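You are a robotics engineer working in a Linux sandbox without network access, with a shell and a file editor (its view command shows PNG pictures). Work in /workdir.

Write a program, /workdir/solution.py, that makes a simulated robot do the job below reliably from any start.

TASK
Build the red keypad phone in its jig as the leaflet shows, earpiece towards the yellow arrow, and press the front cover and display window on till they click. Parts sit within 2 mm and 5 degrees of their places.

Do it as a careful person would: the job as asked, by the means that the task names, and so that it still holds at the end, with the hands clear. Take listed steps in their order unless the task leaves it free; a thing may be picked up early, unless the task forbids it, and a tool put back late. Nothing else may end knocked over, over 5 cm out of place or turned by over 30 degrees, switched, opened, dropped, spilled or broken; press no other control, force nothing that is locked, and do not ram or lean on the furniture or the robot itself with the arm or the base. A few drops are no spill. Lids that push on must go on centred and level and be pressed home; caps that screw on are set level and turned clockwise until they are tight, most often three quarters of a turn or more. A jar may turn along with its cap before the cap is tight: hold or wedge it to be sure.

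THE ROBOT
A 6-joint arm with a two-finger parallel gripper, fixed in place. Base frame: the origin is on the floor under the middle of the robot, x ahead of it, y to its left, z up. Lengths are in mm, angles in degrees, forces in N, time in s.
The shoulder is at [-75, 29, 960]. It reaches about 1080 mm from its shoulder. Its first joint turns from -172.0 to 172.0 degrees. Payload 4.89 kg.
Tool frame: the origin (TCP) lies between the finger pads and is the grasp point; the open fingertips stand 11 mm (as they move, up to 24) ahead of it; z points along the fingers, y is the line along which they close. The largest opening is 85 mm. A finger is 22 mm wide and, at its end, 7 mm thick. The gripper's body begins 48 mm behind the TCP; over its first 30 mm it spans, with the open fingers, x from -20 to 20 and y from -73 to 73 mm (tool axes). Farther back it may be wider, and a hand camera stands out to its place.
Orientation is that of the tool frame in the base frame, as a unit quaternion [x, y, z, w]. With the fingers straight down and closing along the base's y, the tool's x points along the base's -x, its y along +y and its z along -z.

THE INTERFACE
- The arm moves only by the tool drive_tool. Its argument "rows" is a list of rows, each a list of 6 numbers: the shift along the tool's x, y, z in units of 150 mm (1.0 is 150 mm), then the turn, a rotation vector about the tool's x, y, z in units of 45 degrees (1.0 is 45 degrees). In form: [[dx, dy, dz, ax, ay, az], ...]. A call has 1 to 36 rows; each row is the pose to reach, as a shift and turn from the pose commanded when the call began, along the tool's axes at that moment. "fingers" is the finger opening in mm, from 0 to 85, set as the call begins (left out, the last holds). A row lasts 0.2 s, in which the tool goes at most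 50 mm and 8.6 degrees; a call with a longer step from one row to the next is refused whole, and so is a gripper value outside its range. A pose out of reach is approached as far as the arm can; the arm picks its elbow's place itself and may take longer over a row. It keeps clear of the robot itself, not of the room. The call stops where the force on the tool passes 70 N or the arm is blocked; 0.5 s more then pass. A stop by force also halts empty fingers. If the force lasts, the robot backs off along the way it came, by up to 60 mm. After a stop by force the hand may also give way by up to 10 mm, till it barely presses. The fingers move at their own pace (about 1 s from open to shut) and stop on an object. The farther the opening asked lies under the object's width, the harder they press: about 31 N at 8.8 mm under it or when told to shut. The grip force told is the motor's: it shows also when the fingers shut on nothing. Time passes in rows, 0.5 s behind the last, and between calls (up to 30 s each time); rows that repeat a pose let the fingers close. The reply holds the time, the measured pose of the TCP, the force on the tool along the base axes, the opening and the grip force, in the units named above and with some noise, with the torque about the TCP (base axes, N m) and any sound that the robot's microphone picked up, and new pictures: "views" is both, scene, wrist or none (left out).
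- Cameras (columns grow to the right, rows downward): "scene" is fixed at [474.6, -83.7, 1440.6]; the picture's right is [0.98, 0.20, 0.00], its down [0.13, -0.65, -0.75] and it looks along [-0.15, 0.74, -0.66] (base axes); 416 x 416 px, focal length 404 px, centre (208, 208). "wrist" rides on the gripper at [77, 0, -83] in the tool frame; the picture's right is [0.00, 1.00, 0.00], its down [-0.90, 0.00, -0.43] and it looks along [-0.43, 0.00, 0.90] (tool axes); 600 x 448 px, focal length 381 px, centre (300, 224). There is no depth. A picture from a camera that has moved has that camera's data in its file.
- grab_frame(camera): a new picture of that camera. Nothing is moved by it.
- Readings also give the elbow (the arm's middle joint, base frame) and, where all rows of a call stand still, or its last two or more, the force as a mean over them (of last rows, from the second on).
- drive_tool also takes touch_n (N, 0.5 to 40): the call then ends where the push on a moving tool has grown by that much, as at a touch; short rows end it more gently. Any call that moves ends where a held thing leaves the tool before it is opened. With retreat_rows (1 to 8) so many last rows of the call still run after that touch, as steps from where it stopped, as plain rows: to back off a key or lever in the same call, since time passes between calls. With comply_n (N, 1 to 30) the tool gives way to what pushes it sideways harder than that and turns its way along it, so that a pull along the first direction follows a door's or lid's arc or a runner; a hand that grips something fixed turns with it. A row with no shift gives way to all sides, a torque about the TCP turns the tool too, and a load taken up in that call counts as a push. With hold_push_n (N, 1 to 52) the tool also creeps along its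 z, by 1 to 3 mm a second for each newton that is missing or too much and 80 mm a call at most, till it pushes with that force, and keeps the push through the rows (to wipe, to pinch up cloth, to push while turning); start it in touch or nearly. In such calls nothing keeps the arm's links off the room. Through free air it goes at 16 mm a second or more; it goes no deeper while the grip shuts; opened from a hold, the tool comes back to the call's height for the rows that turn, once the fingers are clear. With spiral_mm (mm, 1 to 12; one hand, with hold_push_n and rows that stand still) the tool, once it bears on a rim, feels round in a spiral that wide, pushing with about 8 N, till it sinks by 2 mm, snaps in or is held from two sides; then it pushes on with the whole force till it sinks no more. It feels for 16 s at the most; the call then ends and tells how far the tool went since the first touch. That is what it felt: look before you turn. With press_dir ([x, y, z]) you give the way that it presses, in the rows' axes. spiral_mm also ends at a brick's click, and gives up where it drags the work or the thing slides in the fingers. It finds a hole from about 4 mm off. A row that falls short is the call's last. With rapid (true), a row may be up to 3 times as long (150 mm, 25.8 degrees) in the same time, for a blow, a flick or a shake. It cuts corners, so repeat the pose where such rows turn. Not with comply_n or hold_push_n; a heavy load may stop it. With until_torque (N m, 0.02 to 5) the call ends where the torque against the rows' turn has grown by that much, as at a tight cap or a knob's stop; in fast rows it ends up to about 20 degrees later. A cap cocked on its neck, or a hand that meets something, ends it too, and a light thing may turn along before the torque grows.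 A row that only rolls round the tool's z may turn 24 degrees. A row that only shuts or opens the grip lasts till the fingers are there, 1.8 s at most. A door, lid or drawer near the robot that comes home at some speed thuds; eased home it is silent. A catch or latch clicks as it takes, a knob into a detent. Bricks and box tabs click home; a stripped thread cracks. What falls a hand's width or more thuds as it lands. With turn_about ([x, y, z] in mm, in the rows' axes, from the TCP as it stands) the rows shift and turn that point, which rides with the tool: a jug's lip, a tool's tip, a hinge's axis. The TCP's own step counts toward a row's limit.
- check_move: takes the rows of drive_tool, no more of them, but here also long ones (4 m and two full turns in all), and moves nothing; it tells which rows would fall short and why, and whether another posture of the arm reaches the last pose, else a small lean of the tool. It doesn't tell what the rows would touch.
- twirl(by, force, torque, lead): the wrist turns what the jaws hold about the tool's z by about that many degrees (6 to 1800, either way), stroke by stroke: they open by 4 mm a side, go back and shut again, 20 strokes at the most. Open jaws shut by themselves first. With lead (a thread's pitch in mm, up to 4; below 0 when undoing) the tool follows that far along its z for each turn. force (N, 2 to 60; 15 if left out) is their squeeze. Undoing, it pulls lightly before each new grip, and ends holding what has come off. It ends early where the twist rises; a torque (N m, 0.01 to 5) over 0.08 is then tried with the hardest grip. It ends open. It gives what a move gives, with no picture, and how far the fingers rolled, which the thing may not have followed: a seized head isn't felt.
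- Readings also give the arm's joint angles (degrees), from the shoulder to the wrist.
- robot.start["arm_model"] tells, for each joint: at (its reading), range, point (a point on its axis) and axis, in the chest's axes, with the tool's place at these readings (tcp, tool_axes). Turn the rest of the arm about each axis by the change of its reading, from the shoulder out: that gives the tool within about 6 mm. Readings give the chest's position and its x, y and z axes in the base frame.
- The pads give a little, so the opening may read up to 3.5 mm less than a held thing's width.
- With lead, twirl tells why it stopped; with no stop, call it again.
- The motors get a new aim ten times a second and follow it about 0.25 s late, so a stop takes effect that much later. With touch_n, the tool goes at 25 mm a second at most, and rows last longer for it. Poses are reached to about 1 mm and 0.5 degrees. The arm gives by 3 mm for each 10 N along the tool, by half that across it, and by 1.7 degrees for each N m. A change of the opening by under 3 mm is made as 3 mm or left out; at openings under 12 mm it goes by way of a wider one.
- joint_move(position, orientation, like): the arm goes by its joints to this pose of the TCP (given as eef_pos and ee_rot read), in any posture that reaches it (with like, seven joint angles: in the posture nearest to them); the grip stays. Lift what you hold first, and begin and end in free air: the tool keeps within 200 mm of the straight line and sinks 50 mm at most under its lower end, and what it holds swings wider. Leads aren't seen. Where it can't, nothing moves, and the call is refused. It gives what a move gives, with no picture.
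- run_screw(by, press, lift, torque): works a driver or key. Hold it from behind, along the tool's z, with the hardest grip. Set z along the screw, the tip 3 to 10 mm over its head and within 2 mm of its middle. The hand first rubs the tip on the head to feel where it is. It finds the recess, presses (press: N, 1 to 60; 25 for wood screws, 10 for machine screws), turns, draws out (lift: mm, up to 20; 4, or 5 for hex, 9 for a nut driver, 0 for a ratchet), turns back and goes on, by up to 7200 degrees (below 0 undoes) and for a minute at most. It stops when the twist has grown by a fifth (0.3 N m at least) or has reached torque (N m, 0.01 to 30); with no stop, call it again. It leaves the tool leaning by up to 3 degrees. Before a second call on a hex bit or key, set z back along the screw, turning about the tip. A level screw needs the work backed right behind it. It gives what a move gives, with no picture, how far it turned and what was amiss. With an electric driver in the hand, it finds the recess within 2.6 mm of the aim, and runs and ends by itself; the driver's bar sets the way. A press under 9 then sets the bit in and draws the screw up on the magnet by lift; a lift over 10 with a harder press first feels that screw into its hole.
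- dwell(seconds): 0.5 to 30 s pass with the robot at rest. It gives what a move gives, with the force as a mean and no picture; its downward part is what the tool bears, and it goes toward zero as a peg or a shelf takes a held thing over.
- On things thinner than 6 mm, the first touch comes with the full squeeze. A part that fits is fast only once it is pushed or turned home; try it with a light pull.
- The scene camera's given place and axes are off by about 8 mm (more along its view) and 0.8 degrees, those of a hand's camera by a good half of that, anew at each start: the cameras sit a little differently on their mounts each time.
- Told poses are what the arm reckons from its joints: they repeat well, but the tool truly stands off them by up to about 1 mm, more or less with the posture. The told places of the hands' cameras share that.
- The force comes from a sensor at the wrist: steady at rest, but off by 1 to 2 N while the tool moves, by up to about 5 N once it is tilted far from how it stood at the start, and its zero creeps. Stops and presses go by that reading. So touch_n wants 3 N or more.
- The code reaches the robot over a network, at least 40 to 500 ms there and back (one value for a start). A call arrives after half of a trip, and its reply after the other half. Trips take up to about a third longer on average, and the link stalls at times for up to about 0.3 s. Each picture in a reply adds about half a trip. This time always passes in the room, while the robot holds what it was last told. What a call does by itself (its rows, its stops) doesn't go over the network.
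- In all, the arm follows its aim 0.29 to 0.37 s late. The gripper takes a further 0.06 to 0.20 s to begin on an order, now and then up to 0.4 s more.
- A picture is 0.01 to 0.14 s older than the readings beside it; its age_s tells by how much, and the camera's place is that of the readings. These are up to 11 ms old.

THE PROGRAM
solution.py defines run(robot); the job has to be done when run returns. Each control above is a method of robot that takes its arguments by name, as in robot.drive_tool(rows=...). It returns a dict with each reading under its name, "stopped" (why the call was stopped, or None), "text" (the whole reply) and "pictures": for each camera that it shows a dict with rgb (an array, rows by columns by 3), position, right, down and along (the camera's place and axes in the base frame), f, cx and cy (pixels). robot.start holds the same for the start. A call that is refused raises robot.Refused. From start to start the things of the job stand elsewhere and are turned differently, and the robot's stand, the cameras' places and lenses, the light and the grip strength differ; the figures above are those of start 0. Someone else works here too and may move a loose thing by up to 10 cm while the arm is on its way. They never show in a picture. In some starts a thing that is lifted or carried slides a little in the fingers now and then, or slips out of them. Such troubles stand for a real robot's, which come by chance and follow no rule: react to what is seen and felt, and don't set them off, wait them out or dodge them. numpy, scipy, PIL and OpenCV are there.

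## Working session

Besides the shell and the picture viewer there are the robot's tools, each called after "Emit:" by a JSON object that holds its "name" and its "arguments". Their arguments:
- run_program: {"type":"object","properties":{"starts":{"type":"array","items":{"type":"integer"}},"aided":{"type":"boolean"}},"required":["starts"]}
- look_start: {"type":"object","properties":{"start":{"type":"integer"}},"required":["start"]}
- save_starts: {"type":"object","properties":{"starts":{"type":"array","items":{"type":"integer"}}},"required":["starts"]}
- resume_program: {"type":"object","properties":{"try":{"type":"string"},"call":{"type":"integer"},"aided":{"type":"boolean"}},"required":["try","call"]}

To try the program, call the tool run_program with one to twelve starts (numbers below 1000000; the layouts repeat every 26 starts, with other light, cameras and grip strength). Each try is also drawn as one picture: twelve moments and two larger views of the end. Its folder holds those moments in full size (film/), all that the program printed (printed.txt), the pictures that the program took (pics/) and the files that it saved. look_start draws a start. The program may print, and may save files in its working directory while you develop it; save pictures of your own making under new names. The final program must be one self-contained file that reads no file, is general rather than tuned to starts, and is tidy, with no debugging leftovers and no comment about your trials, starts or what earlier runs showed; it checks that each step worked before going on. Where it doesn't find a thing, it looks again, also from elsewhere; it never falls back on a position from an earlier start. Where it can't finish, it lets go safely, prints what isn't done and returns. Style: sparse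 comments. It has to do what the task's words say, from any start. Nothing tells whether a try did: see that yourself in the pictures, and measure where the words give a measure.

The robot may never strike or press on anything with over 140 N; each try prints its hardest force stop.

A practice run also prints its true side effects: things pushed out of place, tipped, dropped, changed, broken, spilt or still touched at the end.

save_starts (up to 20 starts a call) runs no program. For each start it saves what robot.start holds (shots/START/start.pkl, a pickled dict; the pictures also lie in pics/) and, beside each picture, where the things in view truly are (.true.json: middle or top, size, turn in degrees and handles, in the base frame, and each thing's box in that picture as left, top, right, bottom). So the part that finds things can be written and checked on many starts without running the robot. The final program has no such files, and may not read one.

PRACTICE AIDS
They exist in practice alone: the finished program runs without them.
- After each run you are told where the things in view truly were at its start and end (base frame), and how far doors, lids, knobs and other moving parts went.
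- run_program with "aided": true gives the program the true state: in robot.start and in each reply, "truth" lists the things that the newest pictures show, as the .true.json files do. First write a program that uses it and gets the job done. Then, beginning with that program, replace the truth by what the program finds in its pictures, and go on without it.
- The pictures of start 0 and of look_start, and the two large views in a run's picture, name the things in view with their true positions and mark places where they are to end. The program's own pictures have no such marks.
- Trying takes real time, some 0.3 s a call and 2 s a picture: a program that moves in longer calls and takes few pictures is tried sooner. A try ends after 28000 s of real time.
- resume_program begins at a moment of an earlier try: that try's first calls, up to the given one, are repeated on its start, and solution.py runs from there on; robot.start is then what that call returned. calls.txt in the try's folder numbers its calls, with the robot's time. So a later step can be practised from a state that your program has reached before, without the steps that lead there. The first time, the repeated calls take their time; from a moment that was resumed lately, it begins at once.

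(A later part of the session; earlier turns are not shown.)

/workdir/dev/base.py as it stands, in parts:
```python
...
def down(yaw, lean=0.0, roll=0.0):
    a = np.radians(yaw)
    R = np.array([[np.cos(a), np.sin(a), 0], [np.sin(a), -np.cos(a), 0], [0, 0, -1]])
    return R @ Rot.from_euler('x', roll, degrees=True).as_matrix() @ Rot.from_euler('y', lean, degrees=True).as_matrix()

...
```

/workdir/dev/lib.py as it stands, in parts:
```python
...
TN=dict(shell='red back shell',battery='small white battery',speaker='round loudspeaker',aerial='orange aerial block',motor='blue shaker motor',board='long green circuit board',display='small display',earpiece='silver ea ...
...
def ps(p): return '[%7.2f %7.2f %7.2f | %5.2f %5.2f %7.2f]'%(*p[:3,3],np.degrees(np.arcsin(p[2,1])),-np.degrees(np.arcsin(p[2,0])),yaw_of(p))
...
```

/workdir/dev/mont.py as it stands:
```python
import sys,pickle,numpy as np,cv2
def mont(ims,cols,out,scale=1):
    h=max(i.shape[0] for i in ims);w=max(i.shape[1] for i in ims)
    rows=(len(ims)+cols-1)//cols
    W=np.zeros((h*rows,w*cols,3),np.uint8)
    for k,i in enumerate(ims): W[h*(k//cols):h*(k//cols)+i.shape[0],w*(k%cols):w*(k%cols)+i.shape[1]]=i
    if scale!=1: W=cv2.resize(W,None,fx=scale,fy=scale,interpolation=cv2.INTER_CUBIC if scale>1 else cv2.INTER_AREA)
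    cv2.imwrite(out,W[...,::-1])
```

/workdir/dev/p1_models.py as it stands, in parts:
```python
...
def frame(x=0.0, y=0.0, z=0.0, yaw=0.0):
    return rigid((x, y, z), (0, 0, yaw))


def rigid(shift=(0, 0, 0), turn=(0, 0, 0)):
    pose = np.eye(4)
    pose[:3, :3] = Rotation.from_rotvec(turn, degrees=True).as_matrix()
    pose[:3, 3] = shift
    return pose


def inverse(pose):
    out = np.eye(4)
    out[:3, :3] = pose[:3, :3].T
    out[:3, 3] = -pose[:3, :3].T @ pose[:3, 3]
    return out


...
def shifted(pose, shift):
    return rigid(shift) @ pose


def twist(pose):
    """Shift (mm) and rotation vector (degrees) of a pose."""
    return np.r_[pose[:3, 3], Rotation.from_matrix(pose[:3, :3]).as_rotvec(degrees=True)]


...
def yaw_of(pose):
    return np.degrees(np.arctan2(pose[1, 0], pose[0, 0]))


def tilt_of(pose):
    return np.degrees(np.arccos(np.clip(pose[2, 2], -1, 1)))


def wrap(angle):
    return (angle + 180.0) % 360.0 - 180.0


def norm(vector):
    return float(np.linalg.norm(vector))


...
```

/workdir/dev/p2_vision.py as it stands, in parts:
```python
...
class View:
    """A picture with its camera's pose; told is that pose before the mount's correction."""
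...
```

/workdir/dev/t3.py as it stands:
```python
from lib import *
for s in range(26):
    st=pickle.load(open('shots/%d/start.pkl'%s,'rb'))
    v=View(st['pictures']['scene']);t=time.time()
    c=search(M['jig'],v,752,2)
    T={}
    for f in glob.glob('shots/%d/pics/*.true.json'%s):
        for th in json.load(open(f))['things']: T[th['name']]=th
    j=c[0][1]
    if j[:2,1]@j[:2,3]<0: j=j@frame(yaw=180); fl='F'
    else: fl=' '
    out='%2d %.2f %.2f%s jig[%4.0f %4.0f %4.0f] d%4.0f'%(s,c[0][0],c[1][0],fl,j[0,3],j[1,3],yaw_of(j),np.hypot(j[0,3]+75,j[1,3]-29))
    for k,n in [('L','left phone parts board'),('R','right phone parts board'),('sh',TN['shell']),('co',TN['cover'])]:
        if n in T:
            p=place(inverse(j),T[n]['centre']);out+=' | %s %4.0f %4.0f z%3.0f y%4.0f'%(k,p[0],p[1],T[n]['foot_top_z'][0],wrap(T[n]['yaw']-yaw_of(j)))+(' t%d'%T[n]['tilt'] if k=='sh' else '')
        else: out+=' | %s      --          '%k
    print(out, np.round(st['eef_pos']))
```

View /workdir/pics/scenes.png

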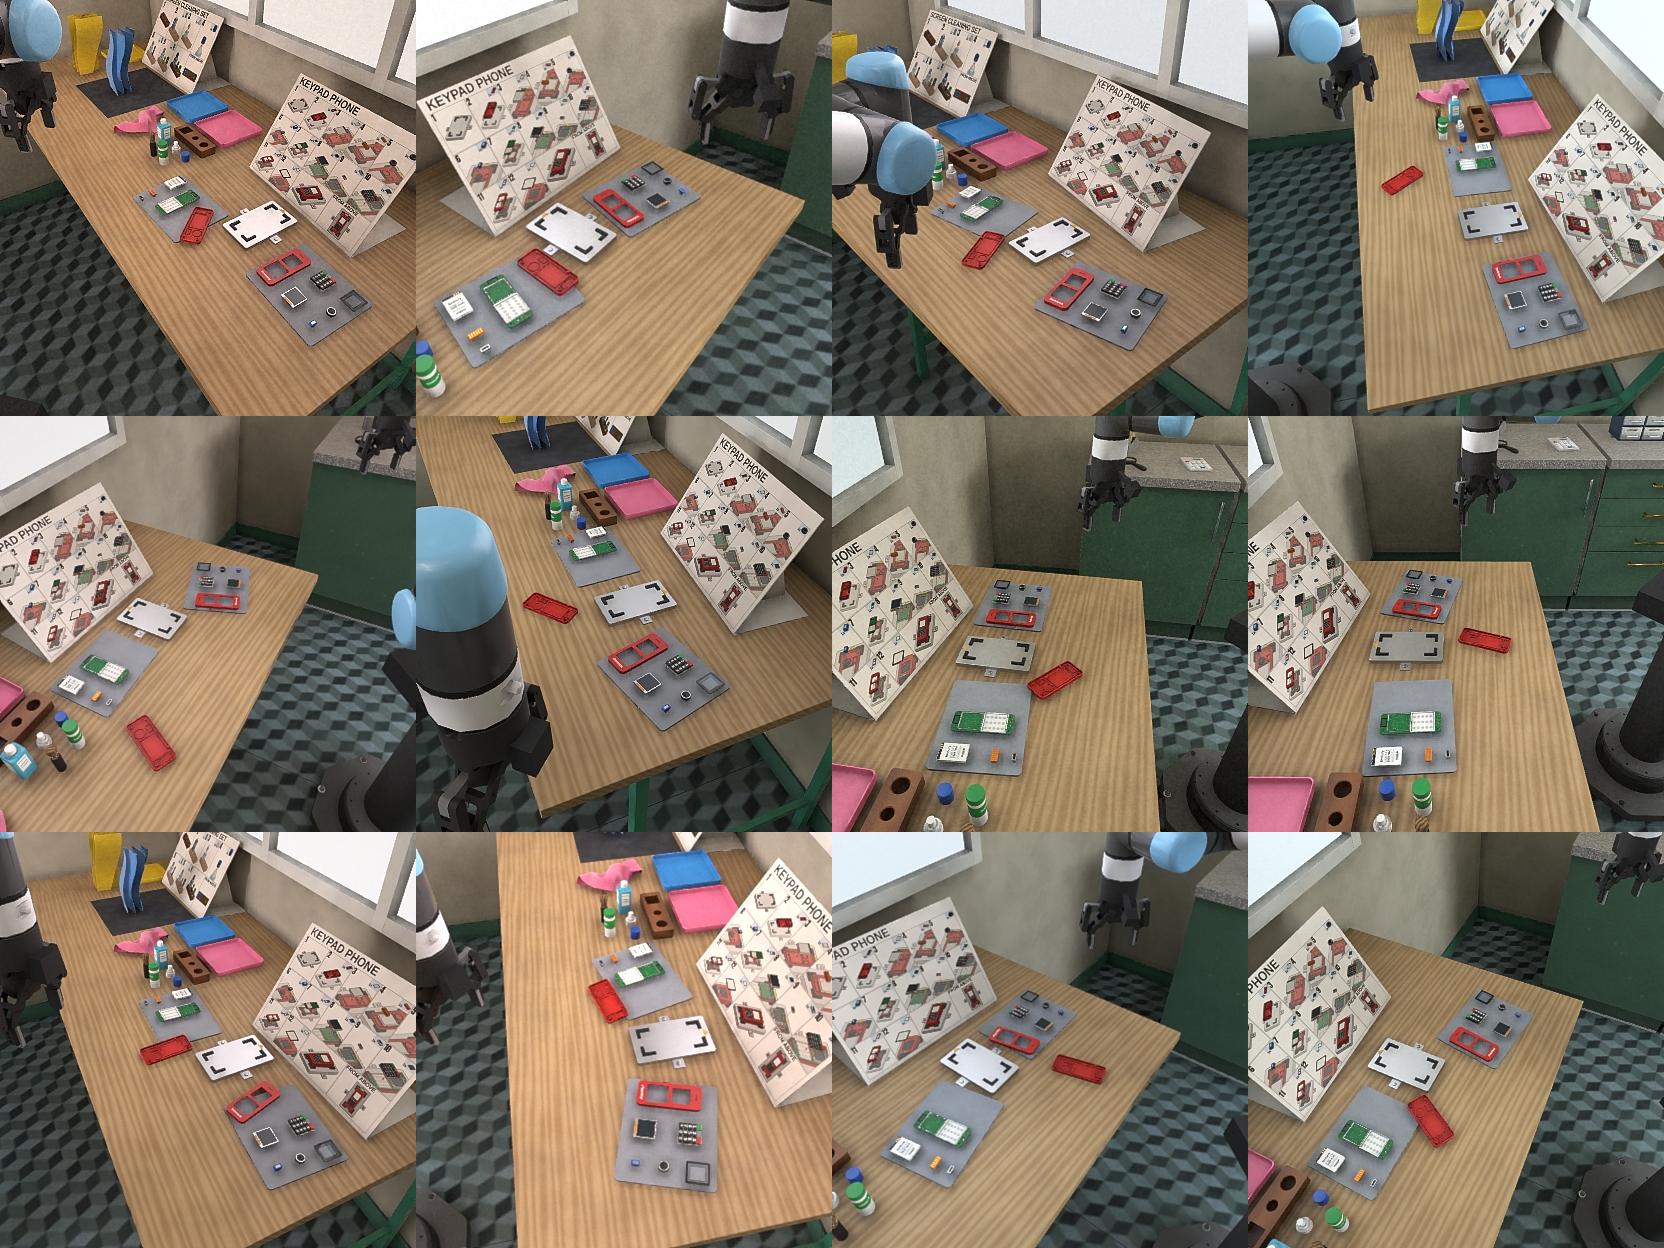

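```bash
cd /workdir; python dev/t3.py; python - <<'EOF'
import pickle
st=pickle.load(open('/workdir/shots/3/start.pkl','rb'))
print({k:v for k,v in st.items() if k!='pictures'})
EOF
```

```text
 0 0.64 0.22  jig[ 456  657  -44] d 823 | L -179 -115 z740 y   2 | R      --           | sh  -86 -120 z745 y-142 t0 | co  143  -36 z745 y  -3 [  31.  508. 1055.]
 1 0.73 0.22  jig[ 535  735  -44] d 933 | L      --           | R  190  -47 z740 y -15 | sh -109  -35 z745 y  -4 t0 | co  119  -33 z745 y -15 [ 403.  472. 1047.]
 2 0.72 0.21  jig[ 389  785  -44] d 888 | L      --           | R  214  -42 z740 y  16 | sh  -80 -118 z740 y-153 t3 | co  147  -67 z745 y  16 [185. 439. 985.]
 3 0.61 0.26  jig[ 421  696  -44] d 831 | L -211   21 z740 y  -4 | R      --           | sh -203 -204 z740 y  33 t0 | co  168   31 z745 y   2 [ 120.  585. 1051.]
 4 0.71 0.21  jig[ 507  623  -44] d 832 | L      --           | R      --           | sh -321 -193 z740 y -26 t0 | co  132 -132 z745 y  19 [ 560.  -28. 1053.]
 5 0.77 0.23  jig[ 527  658  -44] d 871 | L      --           | R      --           | sh  -61 -174 z740 y 126 t0 | co  155  -52 z745 y  13 [ 645.    2. 1064.]
 6 0.66 0.21  jig[ 430  637  -46] d 790 | L      --           | R  218    2 z740 y   1 | sh  -51 -152 z740 y  51 t2 | co  146   -5 z745 y   1 [455. 306. 988.]
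 7 0.75 0.23  jig[ 475  671  -44] d 845 | L      --           | R  213  -36 z740 y -15 | sh   24 -197 z740 y -20 t0 | co  143  -22 z745 y -15 [487. 411. 996.]
 8 0.62 0.22  jig[ 537  714  -44] d 918 | L      --           | R      --           | sh -113 -123 z740 y-179 t7 | co  128  -14 z745 y  14 [ 326.  382. 1078.]
 9 0.66 0.24  jig[ 491  714  -44] d 889 | L      --           | R  223  -64 z740 y -20 | sh -126 -115 z740 y 102 t6 | co  153  -46 z745 y -20 [280. 380. 990.]
10 0.69 0.25F jig[ 429  638  -44] d 791 | L      --           | R  205   -7 z740 y  -1 | sh  138 -206 z740 y  13 t0 | co  123  -23 z745 y-171 [ 514.  308. 1009.]
11 0.76 0.24  jig[ 464  660  -44] d 830 | L      --           | R  196 -132 z740 y -10 | sh -115 -116 z740 y -31 t3 | co  124 -125 z745 y -10 [ 552.   96. 1044.]
12 0.74 0.21  jig[ 436  763  -46] d 895 | L -200  -88 z740 y  17 | R      --           | sh   44 -146 z740 y 107 t0 | co  107    1 z745 y   3 [ 204.  534. 1028.]
13 0.67 0.25  jig[ 531  627  -44] d 851 | L      --           | R  205 -110 z740 y -16 | sh -160    0 z745 y 172 t0 | co  135  -94 z745 y -16 [ 513.  370. 1014.]
14 0.73 0.25  jig[ 475  705  -46] d 872 | L      --           | R      --           | sh -277 -238 z740 y -91 t0 | co  130  -48 z745 y  19 [  77.  443. 1079.]
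15 0.67 0.22  jig[ 410  655  -46] d 792 | L      --           | R  171 -130 z740 y  31 | sh -128 -190 z745 y -28 t0 | co  112 -171 z745 y  31 [ 305.  324. 1045.]
16 0.79 0.24  jig[ 498  704  -44] d 885 | L      --           | R      --           | sh -231 -155 z740 y  80 t0 | co  135  -14 z745 y  -2 [ 56. 472. 986.]
17 0.70 0.22  jig[ 510  755  -44] d 932 | L      --           | R  174 -104 z740 y  11 | sh -131 -153 z740 y  65 t3 | co  103 -122 z745 y  11 [ 532.  240. 1003.]
18 0.78 0.26  jig[ 495  704  -44] d 884 | L      --           | R      --           | sh    8 -169 z740 y -81 t0 | co  168  -39 z745 y   2 [ 119.  470. 1028.]
19 0.71 0.22  jig[ 441  727  -44] d 868 | L      --           | R      --           | sh -246 -285 z740 y  96 t0 | co  147  -59 z745 y -29 [  59.  599. 1073.]
20 0.70 0.24  jig[ 357  731  -44] d 824 | L      --           | R      --           | sh -118  -46 z745 y  -2 t0 | co  135  -77 z745 y -35 [ 514.  156. 1075.]
21 0.72 0.22  jig[ 396  812  -44] d 913 | L      --           | R  206  -87 z740 y -26 | sh -101 -107 z745 y-153 t0 | co  140  -61 z745 y -26 [357. 402. 989.]
22 0.67 0.24  jig[ 332  755  -44] d 832 | L      --           | R      --           | sh    9 -182 z740 y 173 t0 | co  139  -40 z745 y 174 [ -47.  474. 1004.]
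23 0.72 0.21  jig[ 376  698  -46] d 806 | L      --           | R  198  -74 z740 y  -3 | sh -114 -123 z745 y-174 t0 | co  126  -76 z745 y  -3 [ 508.  358. 1065.]
24 0.76 0.24  jig[ 428  720  -44] d 855 | L      --           | R  231  -94 z740 y -11 | sh  -23 -244 z740 y  -9 t0 | co  159  -86 z745 y -11 [ 473.  233. 1071.]
25 0.74 0.22  jig[ 532  704  -44] d 907 | L      --           | R      --           | sh  -21 -204 z740 y 172 t0 | co   86  -61 z740 y 158 [  52.  481. 1065.]
{'stopped': None, 'text': 'time_s: 0.0\neef_pos: [120.2, 585.2, 1051.0]\nee_rot: [0.001, 1.0, 0.001, 0.001]\nft_force: [0.0, 0.0, 0.0]\ntorque: [0.0, 0.0, 0.0]\nwidth: 85.2\ngrip_force: 0.0\njoint angles: [70.9, 12.1, 0.0, 90.1, 102.4, 90.1, 71.0]\nelbow: [82.0, 86.1, 1375.8]\nchest position: [-0.2, 0.0, 960.0]\nchest axes: [[1.0, 0.0004, 0.0], [-0.0004, 1.0, 0.0], [0.0, 0.0, 1.0]]', 'time_s': 0.0, 'eef_pos': [120.2, 585.2, 1051.0], 'ee_rot': [0.001, 1.0, 0.001, 0.001], 'ft_force': [0.0, 0.0, 0.0], 'torque': [0.0, 0.0, 0.0], 'width': 85.2, 'grip_force': 0.0, 'joint angles': [70.9, 12.1, 0.0, 90.1, 102.4, 90.1, 71.0], 'elbow': [82.0, 86.1, 1375.8], 'chest position': [-0.2, 0.0, 960.0], 'chest axes': [[1.0, 0.0004, 0.0], [-0.0004, 1.0, 0.0], [0.0, 0.0, 1.0]], 'arm_model': {'at': [70.94, 12.08, 0.0, 90.12, 102.35, 90.06, 71.02], 'range': [[-170.0, 170.0], [-95.0, 112.0], [0.0, 0.0], [2.0, 164.0], [-66.0, 273.0], [-170.0, 170.0], [-175.0, 175.0]], 'point': [[60.0, 0.0, 0.0], [-70.4, 45.1, 0.0], [-70.4, 45.1, 0.0], [82.4, 86.3, 415.6], [207.5, 448.5, 332.7], [87.5, 489.9, 332.7], [120.3, 584.7, 233.0]], 'axis': [[0.0, 0.0, 1.0], [-0.9452, 0.3265, 0.0], [0.0, 0.0, 0.0], [-0.9452, 0.3265, 0.0], [0.9452, -0.3265, 0.0], [-0.3265, -0.9452, -0.0026], [0.0018, 0.0021, -1.0]], 'slides': [False, False, False, False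, False, False, False], 'tcp': [120.6, 585.0, 91.0], 'tool_axes': [[-1.0, 0.0014, -0.0018], [0.0014, 1.0, 0.0021], [0.0018, 0.0021, -1.0]]}}
```

```bash
cd /workdir; cat runs/006_start3/printed.txt; cat runs/006_start3/calls.txt | head -30
```

```text
[(0.61, '[ 420.65  696.36  752.00 |  0.00 -0.00  -44.09]'), (0.26, '[ 479.80 1249.84  752.00 |  0.00 -0.00    4.45]'), (0.24, '[ 564.30 1167.45  752.00 |  0.00 -0.00   -4.05]')]
0.7802175879478455 [ 431.97  701.06  751.14 |  0.35 -0.31  -44.87] s0.72 c0.86 v0.82
[ 432.29  701.81  751.15 |  0.14 -0.23  -44.97] s0.72 c0.94 v0.79 [52.2, 50.7, 0.0, 64.3, 115.1, 89.8, 6.9]
[ 431.80  701.63  750.83 |  0.04 -0.26  -44.84] s0.71 c0.93 v0.83 [51.3, 78.5, 0.0, 4.3, 61.0, 87.6, 5.6]
[ 433.29  700.42  751.17 | -0.06  0.05  -44.92] s0.68 c0.94 v0.78 [52.4, 48.3, 0.0, 68.7, 119.8, 90.1, 87.3]
[ 433.03  700.88  750.72 | -0.17  0.07  -44.86] s0.72 c0.92 v0.78 [42.3, 48.2, 0.0, 70.3, 115.7, 65.4, 76.1]
[ 430.46  701.02  751.00 |  0.31 -0.27  -44.92] s0.67 c0.93 v0.80 [52.4, 48.1, 0.0, 69.1, 120.3, 90.4, -72.9]
[ 430.94  700.56  750.81 |  0.27 -0.18  -44.87] s0.72 c0.94 v0.78 [61.4, 58.8, 0.0, 48.1, 98.2, 113.0, -61.5]
[ 432.63  701.26  750.82 | -0.06 -0.29  -44.97] s0.71 c0.94 v0.81 [58.8, 68.3, 0.0, 26.7, 78.0, 105.5, 19.3]
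[ 431.63  702.12  751.23 |  0.02 -0.43  -44.84] s0.70 c0.92 v0.81 [44.1, 55.8, 0.0, 52.5, 95.1, 70.8, -6.3]
[ 432.40  702.13  751.66 |  0.21 -0.33  -45.07] s0.67 c0.94 v0.78 [53.4, 41.3, 0.0, 88.1, 147.2, 92.5, 7.9]
[-1.58 -0.85 -1.68 -0.08  0.24  0.12] [ 431.87  700.42  752.41 |  0.16 -0.05  -44.96] 0.708215073622057
0 cmd [0. 0. 0.] eef [-1.75 -2.36 -3.71] cam [-1.6  -2.37 -3.85] seen [-1.56 -2.52 -3.5 ] rot [ 0.02 -2.94  0.04]
x cmd [0.3 0.  0. ] eef [-1.15 -1.96 -3.51] cam [-1.07 -1.79 -3.74] seen [-0.77 -1.88 -3.55] rot [ 0.03 -2.95  0.06]
x cmd [0.6 0.  0. ] eef [-1.15 -1.96 -3.51] cam [-1.06 -1.78 -3.63] seen [-0.78 -1.88 -3.53] rot [ 0.03 -2.96  0.05]
x cmd [0.9 0.  0. ] eef [-1.15 -1.96 -3.51] cam [-1.06 -1.78 -3.63] seen [-0.77 -1.86 -3.5 ] rot [ 0.03 -2.96  0.05]
x cmd [1.2 0.  0. ] eef [-1.15 -1.96 -3.51] cam [-1.06 -1.78 -3.63] seen [-0.78 -1.88 -3.54] rot [ 0.03 -2.96  0.05]
x cmd [1.5 0.  0. ] eef [ 0.25 -2.16 -3.41] cam [ 0.02 -2.07 -3.44] seen [ 0.4  -2.08 -3.37] rot [ 0.01 -2.95  0.05]
x cmd [1.2 0.  0. ] eef [ 0.05 -2.06 -3.31] cam [ 0.02 -2.07 -3.44] seen [ 0.42 -2.08 -3.36] rot [ 0.01 -2.95  0.05]
x cmd [0.9 0.  0. ] eef [-0.75 -2.66 -3.51] cam [-0.57 -2.57 -3.43] seen [-0.47 -2.54 -3.35] rot [ 0.03 -2.96  0.04]
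x cmd [0.6 0.  0. ] eef [-0.65 -2.66 -3.51] cam [-0.57 -2.57 -3.43] seen [-0.41 -2.58 -3.36] rot [ 0.03 -2.96  0.04]
x cmd [0.3 0.  0. ] eef [-1.25 -1.76 -3.71] cam [-1.09 -1.87 -3.24] seen [-1.02 -1.78 -3.4 ] rot [ 0.01 -2.95  0.05]
x cmd [0. 0. 0.] eef [-1.25 -1.76 -3.71] cam [-1.09 -1.86 -3.24] seen [-1.01 -1.79 -3.38] rot [ 0.01 -2.95  0.05]
y cmd [0.  0.3 0. ] eef [-1.25 -1.76 -3.71] cam [-1.09 -1.87 -3.24] seen [-1.   -1.8  -3.39] rot [ 0.01 -2.95  0.05]
y cmd [0.  0.6 0. ] eef [-1.25 -1.76 -3.71] cam [-1.09 -1.86 -3.24] seen [-1.01 -1.79 -3.39] rot [ 0.01 -2.95  0.05]
y cmd [0.  0.9 0. ] eef [-1.25 -1.76 -3.71] cam [-1.09 -1.86 -3.24] seen [-1.02 -1.77 -3.37] rot [ 0.01 -2.95  0.05]
y cmd [0.  1.2 0. ] eef [-1.75 -1.06 -3.71] cam [-1.77 -0.78 -3.34] seen [-1.63 -0.98 -3.37] rot [ 0.02 -2.95  0.06]
y cmd [0.  1.5 0. ] eef [-1.75 -1.06 -3.71] cam [-1.77 -0.88 -3.34] seen [-1.63 -0.97 -3.38] rot [ 0.02 -2.95  0.06]
y cmd [0.  1.2 0. ] eef [-1.75 -1.06 -3.71] cam [-1.77 -0.88 -3.34] seen [-1.57 -0.97 -3.36] rot [ 0.02 -2.95  0.06]
y cmd [0.  0.9 0. ] eef [-1.75 -1.06 -3.71] cam [-1.77 -0.88 -3.34] seen [-1.62 -0.96 -3.37] rot [ 0.02 -2.95  0.06]
y cmd [0.  0.6 0. ] eef [-1.25 -1.76 -3.21] cam [-1.07 -1.88 -3.34] seen [-1.04 -1.77 -3.32] rot [ 0.02 -2.96  0.05]
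y cmd [0.  0.3 0. ] eef [-1.25 -1.76 -3.21] cam [-1.07 -1.88 -3.34] seen [-1.03 -1.77 -3.37] rot [ 0.03 -2.95  0.05]
y cmd [0. 0. 0.] eef [-1.25 -1.76 -3.21] cam [-1.07 -1.88 -3.34] seen [-1.03 -1.77 -3.38] rot [ 0.03 -2.95  0.05]
z cmd [0.  0.  0.3] eef [-1.25 -1.76 -3.21] cam [-1.07 -1.88 -3.34] seen [-1.03 -1.77 -3.38] rot [ 0.03 -2.95  0.05]
z cmd [0.  0.  0.6] eef [-1.15 -1.76 -2.61] cam [-1.2  -1.98 -2.46] seen [-1.05 -1.75 -2.38] rot [ 0.02 -2.94  0.05]
z cmd [0.  0.  0.9] eef [-1.05 -1.76 -2.61] cam [-1.2  -1.98 -2.46] seen [-1.04 -1.76 -2.38] rot [ 0.02 -2.94  0.05]
z cmd [0.  0.  1.2] eef [-1.05 -1.76 -2.61] cam [-1.2  -1.98 -2.46] seen [-1.05 -1.77 -2.37] rot [ 0.02 -2.94  0.05]
z cmd [0.  0.  1.5] eef [-1.15 -1.76 -2.61] cam [-1.2  -1.98 -2.46] seen [-1.03 -1.77 -2.37] rot [ 0.02 -2.94  0.05]
z cmd [0.  0.  1.2] eef [-1.15 -1.76 -2.61] cam [-1.2  -1.98 -2.46] seen [-1.03 -1.77 -2.37] rot [ 0.02 -2.94  0.05]
z cmd [0.  0.  0.9] eef [-1.05 -1.76 -2.61] cam [-1.2  -1.98 -2.46] seen [-1.04 -1.77 -2.37] rot [ 0.02 -2.94  0.05]
z cmd [0.  0.  0.6] eef [-1.05 -1.76 -2.61] cam [-1.2  -1.98 -2.46] seen [-1.05 -1.76 -2.38] rot [ 0.02 -2.94  0.05]
z cmd [0.  0.  0.3] eef [-1.35 -1.86 -3.41] cam [-1.1  -1.97 -3.55] seen [-1.05 -1.75 -3.4 ] rot [ 0.02 -2.94  0.04]
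z cmd [0. 0. 0.] eef [-1.45 -1.86 -3.41] cam [-1.1  -1.97 -3.55] seen [-1.05 -1.75 -3.39] rot [ 0.02 -2.94  0.04]
from cmd [0. 0. 6.] eef [-2.55 -1.96  2.49] cam [-2.09 -2.37  2.36] seen [-1.87 -2.35  2.44] rot [ 0.02 -2.95  0.04]
down cmd [0. 0. 4.] eef [-1.85 -2.26  0.29] cam [-1.87 -2.57  0.17] seen [-1.83 -2.35  0.31] rot [ 0.02 -2.96  0.06]
down cmd [0. 0. 2.] eef [-1.95 -2.26 -1.81] cam [-2.07 -2.38 -1.84] seen [-1.82 -2.36 -1.73] rot [ 0.02 -2.96  0.05]
down cmd [0. 0. 0.] eef [-1.25 -1.46 -3.51] cam [-1.07 -1.88 -3.64] seen [-0.98 -1.71 -3.42] rot [ 0.03 -2.95  0.05]
from cmd [0. 0. 6.] eef [-2.25 -2.76  1.99] cam [-1.97 -2.85  2.38] seen [-1.86 -2.72  2.42] rot [ 0.01 -2.97  0.05]
down cmd [0. 0. 4.] eef [-1.55 -1.96  0.29] cam [-1.5  -2.16  0.46] seen [-1.32 -2.14  0.45] rot [ 0.01 -2.95  0.05]
down cmd [0. 0. 2.] eef [-1.65 -2.06 -1.71] cam [-1.49 -2.17 -1.95] seen [-1.32 -2.13 -1.55] rot [ 0.01 -2.95  0.05]
down cmd [0. 0. 0.] eef [-1.45 -1.96 -3.51] cam [-1.35 -2.08 -3.62] seen [-1.34 -2.1  -3.63] rot [ 0.02 -2.96  0.07]
from cmd [0. 0. 6.] eef [-2.05 -3.06  2.39] cam [-2.01 -2.99  2.63] seen [-1.81 -3.01  2.82] rot [ 0.02 -2.93  0.04]
down cmd [0. 0. 4.] eef [-1.15 -2.46  0.69] cam [-1.1  -2.46  0.55] seen [-0.96 -2.45  0.81] rot [ 0.01 -2.95  0.04]
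down cmd [0. 0. 2.] eef [-1.25 -2.36 -1.21] cam [-1.17 -2.46 -1.32] seen [-1.01 -2.46 -1.11] rot [ 0.02 -2.97  0.05]
down cmd [0. 0. 0.] eef [-1.15 -2.56 -3.21] cam [-1.18 -2.36 -3.33] seen [-1.03 -2.43 -3.08] rot [ 0.02 -2.96  0.04]
time_s: 126.4
eef_pos: [430.8, 698.7, 777.4]
ee_rot: [-0.383, 0.923, 0.01, 0.023]
ft_force: [1.5, -0.4, 1.5]
torque: [0.0, 0.12, 0.02]
width: 25.6
grip_force: 0.6
joint angles: [52.4, 52.1, 0.0, 69.9, 124.8, 90.4, 7.3]
elbow: [259.0, 269.8, 1221.1]
joints allow a turn about the tool's z of: [160.0, -180.0]
chest position: [-0.2, 0.0, 960.0]
chest axes: [[1.0, 0.0, 0.0], [0.0, 1.0, 0.0], [0.0, 0.0, 1.0]]
time_s: 128.1
eef_pos: [430.6, 698.8, 777.4]
ee_rot: [-0.383, 0.923, 0.01, 0.023]
ft_force: [1.0, -0.3, 0.8]
torque: [0.04, 0.08, 0.02]
width: 25.6
grip_force: 0.6
joint angles: [52.4, 52.0, 0.0, 69.9, 124.8, 90.4, 7.3]
elbow: [259.0, 269.8, 1221.1]
joints allow a turn about the tool's z of: [160.0, -180.0]
chest position: [-0.2, 0.0, 960.0]
chest axes: [[1.0, 0.0, 0.0], [0.0, 1.0, 0.0], [0.0, 0.0, 1.0]]
stopped in row 4: the force on the tool changed by as much as was asked; the commanded pose now lies on the row's line, as far along as the tool got
tip 24.98817613216511 23.865214386240737
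1 5.9 s drive_tool
2 6.2 s grab_frame
3 9.0 s drive_tool
4 9.4 s grab_frame
5 11.7 s drive_tool
6 12.1 s grab_frame
7 16.2 s drive_tool
8 16.6 s grab_frame
9 19.0 s drive_tool
10 19.4 s grab_frame
11 24.7 s drive_tool
12 26.5 s drive_tool
13 26.9 s grab_frame
14 29.4 s drive_tool
15 29.9 s grab_frame
16 33.9 s drive_tool
17 34.3 s grab_frame
18 37.1 s drive_tool
19 37.5 s grab_frame
20 40.1 s drive_tool
21 40.5 s grab_frame
22 43.1 s drive_tool
23 43.5 s grab_frame
24 44.9 s drive_tool
25 45.3 s grab_frame
26 46.7 s drive_tool
27 47.1 s grab_frame
28 48.5 s drive_tool
29 48.9 s grab_frame
30 50.4 s drive_tool
```

```bash
cd /workdir; cat > dev/t4.py <<'EOF'
from lib import *
for s in range(26):
    st=pickle.load(open('shots/%d/start.pkl'%s,'rb'))
    T={}
    for f in glob.glob('shots/%d/pics/*.true.json'%s):
        for th in json.load(open(f))['things']: T[th['name']]=th
    b=np.array(st['arm_model']['point'][0])+st['chest position']
    print(s,b,' '.join('%s %.0f'%(k,np.hypot(*(np.array(T[n]['centre'])-b)[:2])) for k,n in TN.items() if n in T), [k for k,n in TN.items() if n not in T])
print(sorted({th['name'] for f in glob.glob('shots/*/pics/*.true.json') for th in json.load(open(f))['things']}))
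EOF
python dev/t4.py
```

```text
0 [ 60.    0.1 960.1] shell 679 battery 797 speaker 714 aerial 734 motor 664 board 726 display 670 earpiece 705 keys 752 cover 712 window 774 []
1 [ 60.1  -0.1 960. ] shell 870 battery 993 speaker 793 aerial 937 motor 743 board 915 display 767 earpiece 912 keys 847 cover 828 window 851 []
2 [ 60.    0.  959.9] shell 780 battery 1001 speaker 768 aerial 933 motor 719 board 935 display 715 keys 796 cover 744 window 827 ['earpiece']
3 [ 59.8   0.  960. ] shell 695 battery 965 speaker 794 aerial 905 motor 745 board 890 display 746 earpiece 878 keys 829 cover 785 window 854 []
4 [ 59.9   0.1 959.8] shell 713 battery 899 aerial 833 board 833 display 625 keys 698 cover 627 window 748 ['speaker', 'motor', 'earpiece']
5 [ 59.9   0.1 960. ] shell 650 battery 933 speaker 798 aerial 868 motor 753 board 866 display 734 keys 811 cover 746 window 854 ['earpiece']
6 [ 59.9  -0.2 960.1] shell 612 battery 854 speaker 711 aerial 789 motor 662 board 787 display 665 earpiece 759 keys 748 cover 705 window 772 []
7 [ 59.8   0.  960.1] shell 592 battery 902 speaker 721 aerial 837 motor 671 board 833 display 691 earpiece 807 keys 773 cover 749 window 780 []
8 [ 60.1   0.2 960.1] shell 769 battery 967 speaker 845 motor 796 board 895 display 802 keys 885 cover 830 window 905 ['aerial', 'earpiece']
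9 [ 60.   -0.1 959.9] shell 765 battery 934 speaker 726 aerial 862 motor 677 board 875 display 704 keys 783 cover 768 window 784 ['earpiece']
10 [ 60.1   0.1 960.2] shell 510 battery 806 speaker 708 aerial 738 motor 659 board 743 display 663 earpiece 706 keys 745 cover 694 window 768 []
11 [ 60.2   0.1 959.8] shell 699 battery 913 speaker 614 aerial 851 motor 563 board 841 display 578 earpiece 822 keys 660 cover 632 window 673 []
12 [ 60.    0.2 960. ] shell 698 battery 929 speaker 810 aerial 859 motor 761 board 866 display 772 earpiece 827 keys 855 cover 821 window 870 []
13 [ 60.   -0.1 959.8] shell 819 battery 860 speaker 667 aerial 789 motor 616 board 799 display 630 earpiece 757 keys 713 cover 684 window 726 []
14 [ 59.8  -0.1 960.2] shell 743 battery 984 speaker 788 motor 743 board 914 display 727 keys 806 cover 745 window 846 ['aerial', 'earpiece']
15 [ 59.9   0.1 960.2] shell 629 battery 832 speaker 610 aerial 783 motor 568 board 751 display 541 earpiece 763 keys 617 cover 547 window 665 []
16 [ 59.9  -0.1 959.9] shell 771 battery 974 speaker 800 aerial 910 board 903 display 756 earpiece 881 keys 838 cover 797 window 859 ['motor']
17 [ 60.1  -0.3 959.9] shell 778 battery 976 speaker 762 aerial 905 motor 713 board 919 display 708 keys 790 cover 740 window 821 ['earpiece']
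18 [ 60.   0. 960.] shell 662 battery 955 speaker 787 aerial 889 motor 737 board 887 display 735 keys 817 cover 770 window 846 ['earpiece']
19 [ 60.3   0.  960.1] shell 694 battery 956 speaker 660 aerial 893 motor 614 board 884 display 656 earpiece 864 keys 728 cover 733 window 713 []
20 [ 59.9  -0.1 960.3] shell 801 battery 925 speaker 572 aerial 868 motor 535 board 848 display 589 keys 649 cover 674 window 618 ['earpiece']
21 [ 60.    0.1 960. ] shell 827 battery 1000 speaker 695 aerial 936 motor 652 board 928 display 698 earpiece 908 keys 766 cover 778 window 745 []
22 [ 60.2   0.1 960.1] shell 636 battery 938 speaker 669 aerial 878 motor 621 board 865 display 636 keys 718 cover 717 window 730 ['earpiece']
23 [ 60.1   0.  959.9] shell 711 battery 820 speaker 627 aerial 753 motor 577 board 754 display 596 earpiece 723 keys 678 cover 654 window 687 []
24 [ 60.1   0.1 960. ] shell 590 battery 949 speaker 663 aerial 885 motor 613 board 878 display 633 earpiece 856 keys 715 cover 692 window 723 []
25 [ 60.    0.2 960.1] shell 653 battery 894 speaker 710 aerial 843 board 813 display 694 earpiece 821 keys 771 cover 775 window 767 ['motor']
['blue shaker motor', 'display window', 'green swab tube', 'left phone parts board', 'long green circuit board', 'orange aerial block', 'red back shell', 'red front cover', 'right phone parts board', 'round loudspeaker', 'rubber key mat', 'silver earpiece', 'small display', 'small white battery']
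```

```bash
cd /workdir; cat > dev/p3_hand.py <<'EOF'
# ------------------------------------------------------------------ motion

FINGERS_DOWN = rigid(turn=(180, 0, 0))
ARM_SPAN, WRIST_ASIDE, WRIST_AHEAD, WRIST_TO_TCP, WRIST_RANGE = 809.0, 133.5, 100.0, 242.0, 168.0


class Trouble(Exception):
    """A step did not work."""


def tool_pose(position, yaw, lean=0.0, roll=0.0):
    """Fingers down with the tool's x along yaw; a lean of 25 degrees points the camera straight down."""
    return frame(*position, yaw) @ FINGERS_DOWN @ rigid(turn=(roll, 0, 0)) @ rigid(turn=(0, lean, 0))


def turned_about(point, turn):
    return rigid(point, turn) @ rigid(-np.asarray(point))


def tilt_and_yaw(tool):
    """A tool's orientation as a yaw followed by a tilt (rotation vector) about a level axis."""
    axis = np.cross((0, 0, -1), tool[:3, 2])
    tilt = axis / max(norm(axis), 1e-9) * (180 - tilt_of(tool))
    return tilt, yaw_of(rigid(turn=-tilt) @ tool)


class Hand:
    """Moves the tool through poses in the base frame and keeps track of what was commanded."""

    def __init__(self, robot):
        self.robot = robot
        self.mount = np.eye(4)
        self.base = np.add(robot.start['arm_model']['point'][0], robot.start['chest position'])
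        self.note(robot.start)
        self.aim = self.pose

    def note(self, reading):
        self.reading = reading
        self.pose = rigid(reading['eef_pos'], Rotation.from_quat(reading['ee_rot']).as_rotvec(degrees=True))
        self.opening = reading['width']

    def posture(self, pose):
        """How far the arm must stretch for a pose, and the last joint's angle."""
        wrist = pose[:3, 3] - WRIST_TO_TCP * pose[:3, 2] - self.base
        bearing = np.arctan2(wrist[1], wrist[0]) - np.arcsin(min(1.0, WRIST_ASIDE / norm(wrist[:2])))
        across = np.array([-np.sin(bearing), np.cos(bearing), 0])
        ahead = np.cross(pose[:3, 2], across)
        ahead /= norm(ahead)
        return (norm(wrist - WRIST_ASIDE * across - WRIST_AHEAD * ahead),
                np.degrees(np.arctan2(ahead @ pose[:3, 1], -ahead @ pose[:3, 0])))

    def reaches(self, pose):
        stretch, wrist = self.posture(pose)
        return stretch < ARM_SPAN and abs(wrist) < WRIST_RANGE

    def within_reach(self, pose, pivot):
        """The pose, swung about a point towards the robot as far as it takes to be reached."""
        outward = (pivot - self.base) * (1, 1, 0)
        axis = np.cross(outward / norm(outward), (0, 0, 1))
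        for swing in range(0, 50, 2):
            for spin in (0, 15, -15, 30, -30):
                swung = turned_about(pivot, swing * axis) @ turned_about(pivot, (0, 0, spin)) @ pose
                if self.reaches(swung):
                    return swung
                if self.posture(swung)[0] >= ARM_SPAN:
                    break
        raise Trouble('a place is out of reach')

    def path(self, start, goal, pace):
        """Poses a row apart, eased at both ends, turning the way round that the wrist allows."""
        (tilt, yaw), (last_tilt, last_yaw) = tilt_and_yaw(start), tilt_and_yaw(goal)
        turn = wrap(last_yaw - yaw)
        turn += 360 * round((self.posture(start)[1] - self.posture(goal)[1] - turn) / 360)
        rows = max(norm(goal[:3, 3] - start[:3, 3]) / pace, np.hypot(turn, norm(last_tilt - tilt)) / 7.5)
        speed = np.ones(int(np.ceil(rows + 1e-9)))
        if len(speed) > 2:
            speed = np.r_[0.5, speed[1:], 0.5]
        return [rigid(start[:3, 3] + t * (goal[:3, 3] - start[:3, 3]), tilt + t * (last_tilt - tilt))
                @ tool_pose((0, 0, 0), yaw + t * turn) for t in np.cumsum(speed) / speed.sum()]

    def move(self, *goals, pace=40.0, rest=0, **options):
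        """Goes through the goals in short rows; gives the reason if the arm was stopped."""
        poses = []
        for goal in goals:
            poses += self.path(poses[-1] if poses else self.aim, goal, pace)
        poses += poses[-1:] * rest
        while poses:
            part, poses = poses[:20], poses[20:]
            rows = [(twist(inverse(self.aim) @ p) / (150, 150, 150, 45, 45, 45)).tolist() for p in part]
            self.note(self.robot.drive_tool(rows=rows, **options))
            line, self.aim = [self.aim] + part, part[-1]
            if self.reading['stopped']:
                line = np.array([p[:3, 3] for p in line])
                line = np.linspace(line[:-1], line[1:], 40).reshape(-1, 3)
                nearest = line[np.linalg.norm(line - self.pose[:3, 3], axis=1).argmin()]
                self.aim = shifted(self.aim, nearest - self.aim[:3, 3])
                self.resync(2.5, 1.0)
                log('  stop:', self.reading['stopped'][:60], ps(self.pose), self.reading['ft_force'])  #D
                return self.reading['stopped']
        return None

    def resync(self, shift, turn):
        """Takes the measured pose as the commanded one where the two have come apart."""
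        off = twist(inverse(self.aim) @ self.pose)
        if norm(off[:3]) > shift or norm(off[3:]) > turn:
            log('  resync', off)  #D
            self.aim = self.pose
            return True
        return False

    def travel(self, *goals, **options):
        """A move through free air that has to arrive."""
        for _ in range(3):
            stopped = self.move(*goals, **options)
            if stopped:
                raise Trouble('the arm was stopped: ' + stopped)
            if not self.resync(1.5, 0.5):
                return
            goals = goals[-1:]
        if norm(self.pose[:3, 3] - goals[-1][:3, 3]) > 5:
            raise Trouble('the arm fell short of a pose')

    def lower(self, distance, force=3.5, pace=1.5):
        """Straight down by so much, or until a touch; tells whether it touched."""
        return self.move(shifted(self.aim, (0, 0, -distance)), pace=pace, rest=1, touch_n=force) is not None

    def grip(self, opening):
        self.move(self.aim, rest=1, fingers=float(np.clip(opening, 0, 85)))

    def look(self):
        picture = self.robot.grab_frame(camera='wrist')['pictures']['wrist']
        return View(picture, self.mount, self.opening)


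EOF
cat > dev/t5.py <<'EOF'
from lib import *
exec(open('dev/p3_hand.py').read())
class R: pass
r=R(); r.start=pickle.load(open('shots/3/start.pkl','rb')); h=Hand(r)
def elbow(d): return np.degrees(np.arccos(np.clip((d*d-425**2-392.2**2)/(2*425*392.2),-1,1)))
print(h.posture(h.pose),elbow(h.posture(h.pose)[0]),r.start['joint angles'])
db=pickle.load(open('runs/006_start3/db.pkl','rb'))
for k,p in db.items():
    v=View(p);s,w=h.posture(v.tool);print(k,'%.1f %.1f %.1f'%(s,elbow(s),w))
for s in range(26):
    st=pickle.load(open('shots/%d/start.pkl'%s,'rb'))
    T={}
    for f in glob.glob('shots/%d/pics/*.true.json'%s):
        for th in json.load(open(f))['things']: T[th['name']]=th
    out='%2d'%s
    for k in ('battery','aerial','board','earpiece','window','keys'):
        if TN[k] not in T: continue
        t=T[TN[k]];res=[]
        for turn in (-90,0):
            best=None
            for lean in sorted(range(-45,46),key=abs):
                P=tool_pose(t['centre'],t['yaw']+turn,lean)@rigid((0,0,-24))
                if h.reaches(P) and h.reaches(shifted(P,(0,0,25))): best=lean;break
            res.append(best)
        if any(x!=0 for x in res): out+=' %s%s yaw%d'%(k,res,t['yaw'])
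    print(out)
EOF
python dev/t5.py
```

```text
(577.8383501372471, np.float64(71.13590540372955)) 90.09430100528772 [70.9, 12.1, 0.0, 90.1, 102.4, 90.1, 71.0]
jig0 777.4 35.9 -5.5
jig1 692.3 64.3 6.9
jig2 816.8 3.8 5.6
jig3 674.8 68.7 87.4
jig4 668.3 70.3 76.1
jig5 673.2 69.1 -72.8
jig6 746.4 48.1 -61.4
jig7 795.1 26.7 19.3
jig8 733.3 52.4 -6.3
jig9 587.9 88.1 8.0
 0
 1 battery[-25, -29] yaw-59 aerial[-7, -8] yaw-59 board[-1, -1] yaw-59
 2 battery[-22, None] yaw-31 aerial[-5, -10] yaw-31 board[-5, -14] yaw-31
 3 battery[-14, -20] yaw-48
 4
 5 battery[-5, -10] yaw-45
 6
 7
 8 battery[-14, -23] yaw-48
 9 battery[-5, -16] yaw-32
10
11
12 battery[-4, -10] yaw-29
13
14 battery[-18, -38] yaw-43
15
16 battery[-16, -28] yaw-48
17 battery[-15, None] yaw-30 board[-1, -5] yaw-30
18 battery[-10, -21] yaw-43
19 battery[-11, -18] yaw-43
20 battery[-3, -4] yaw-46
21 battery[-24, -45] yaw-39 aerial[-6, -9] yaw-39 board[-4, -7] yaw-39
22 battery[-7, -10] yaw-38
23
24 battery[-9, -15] yaw-43
25
```

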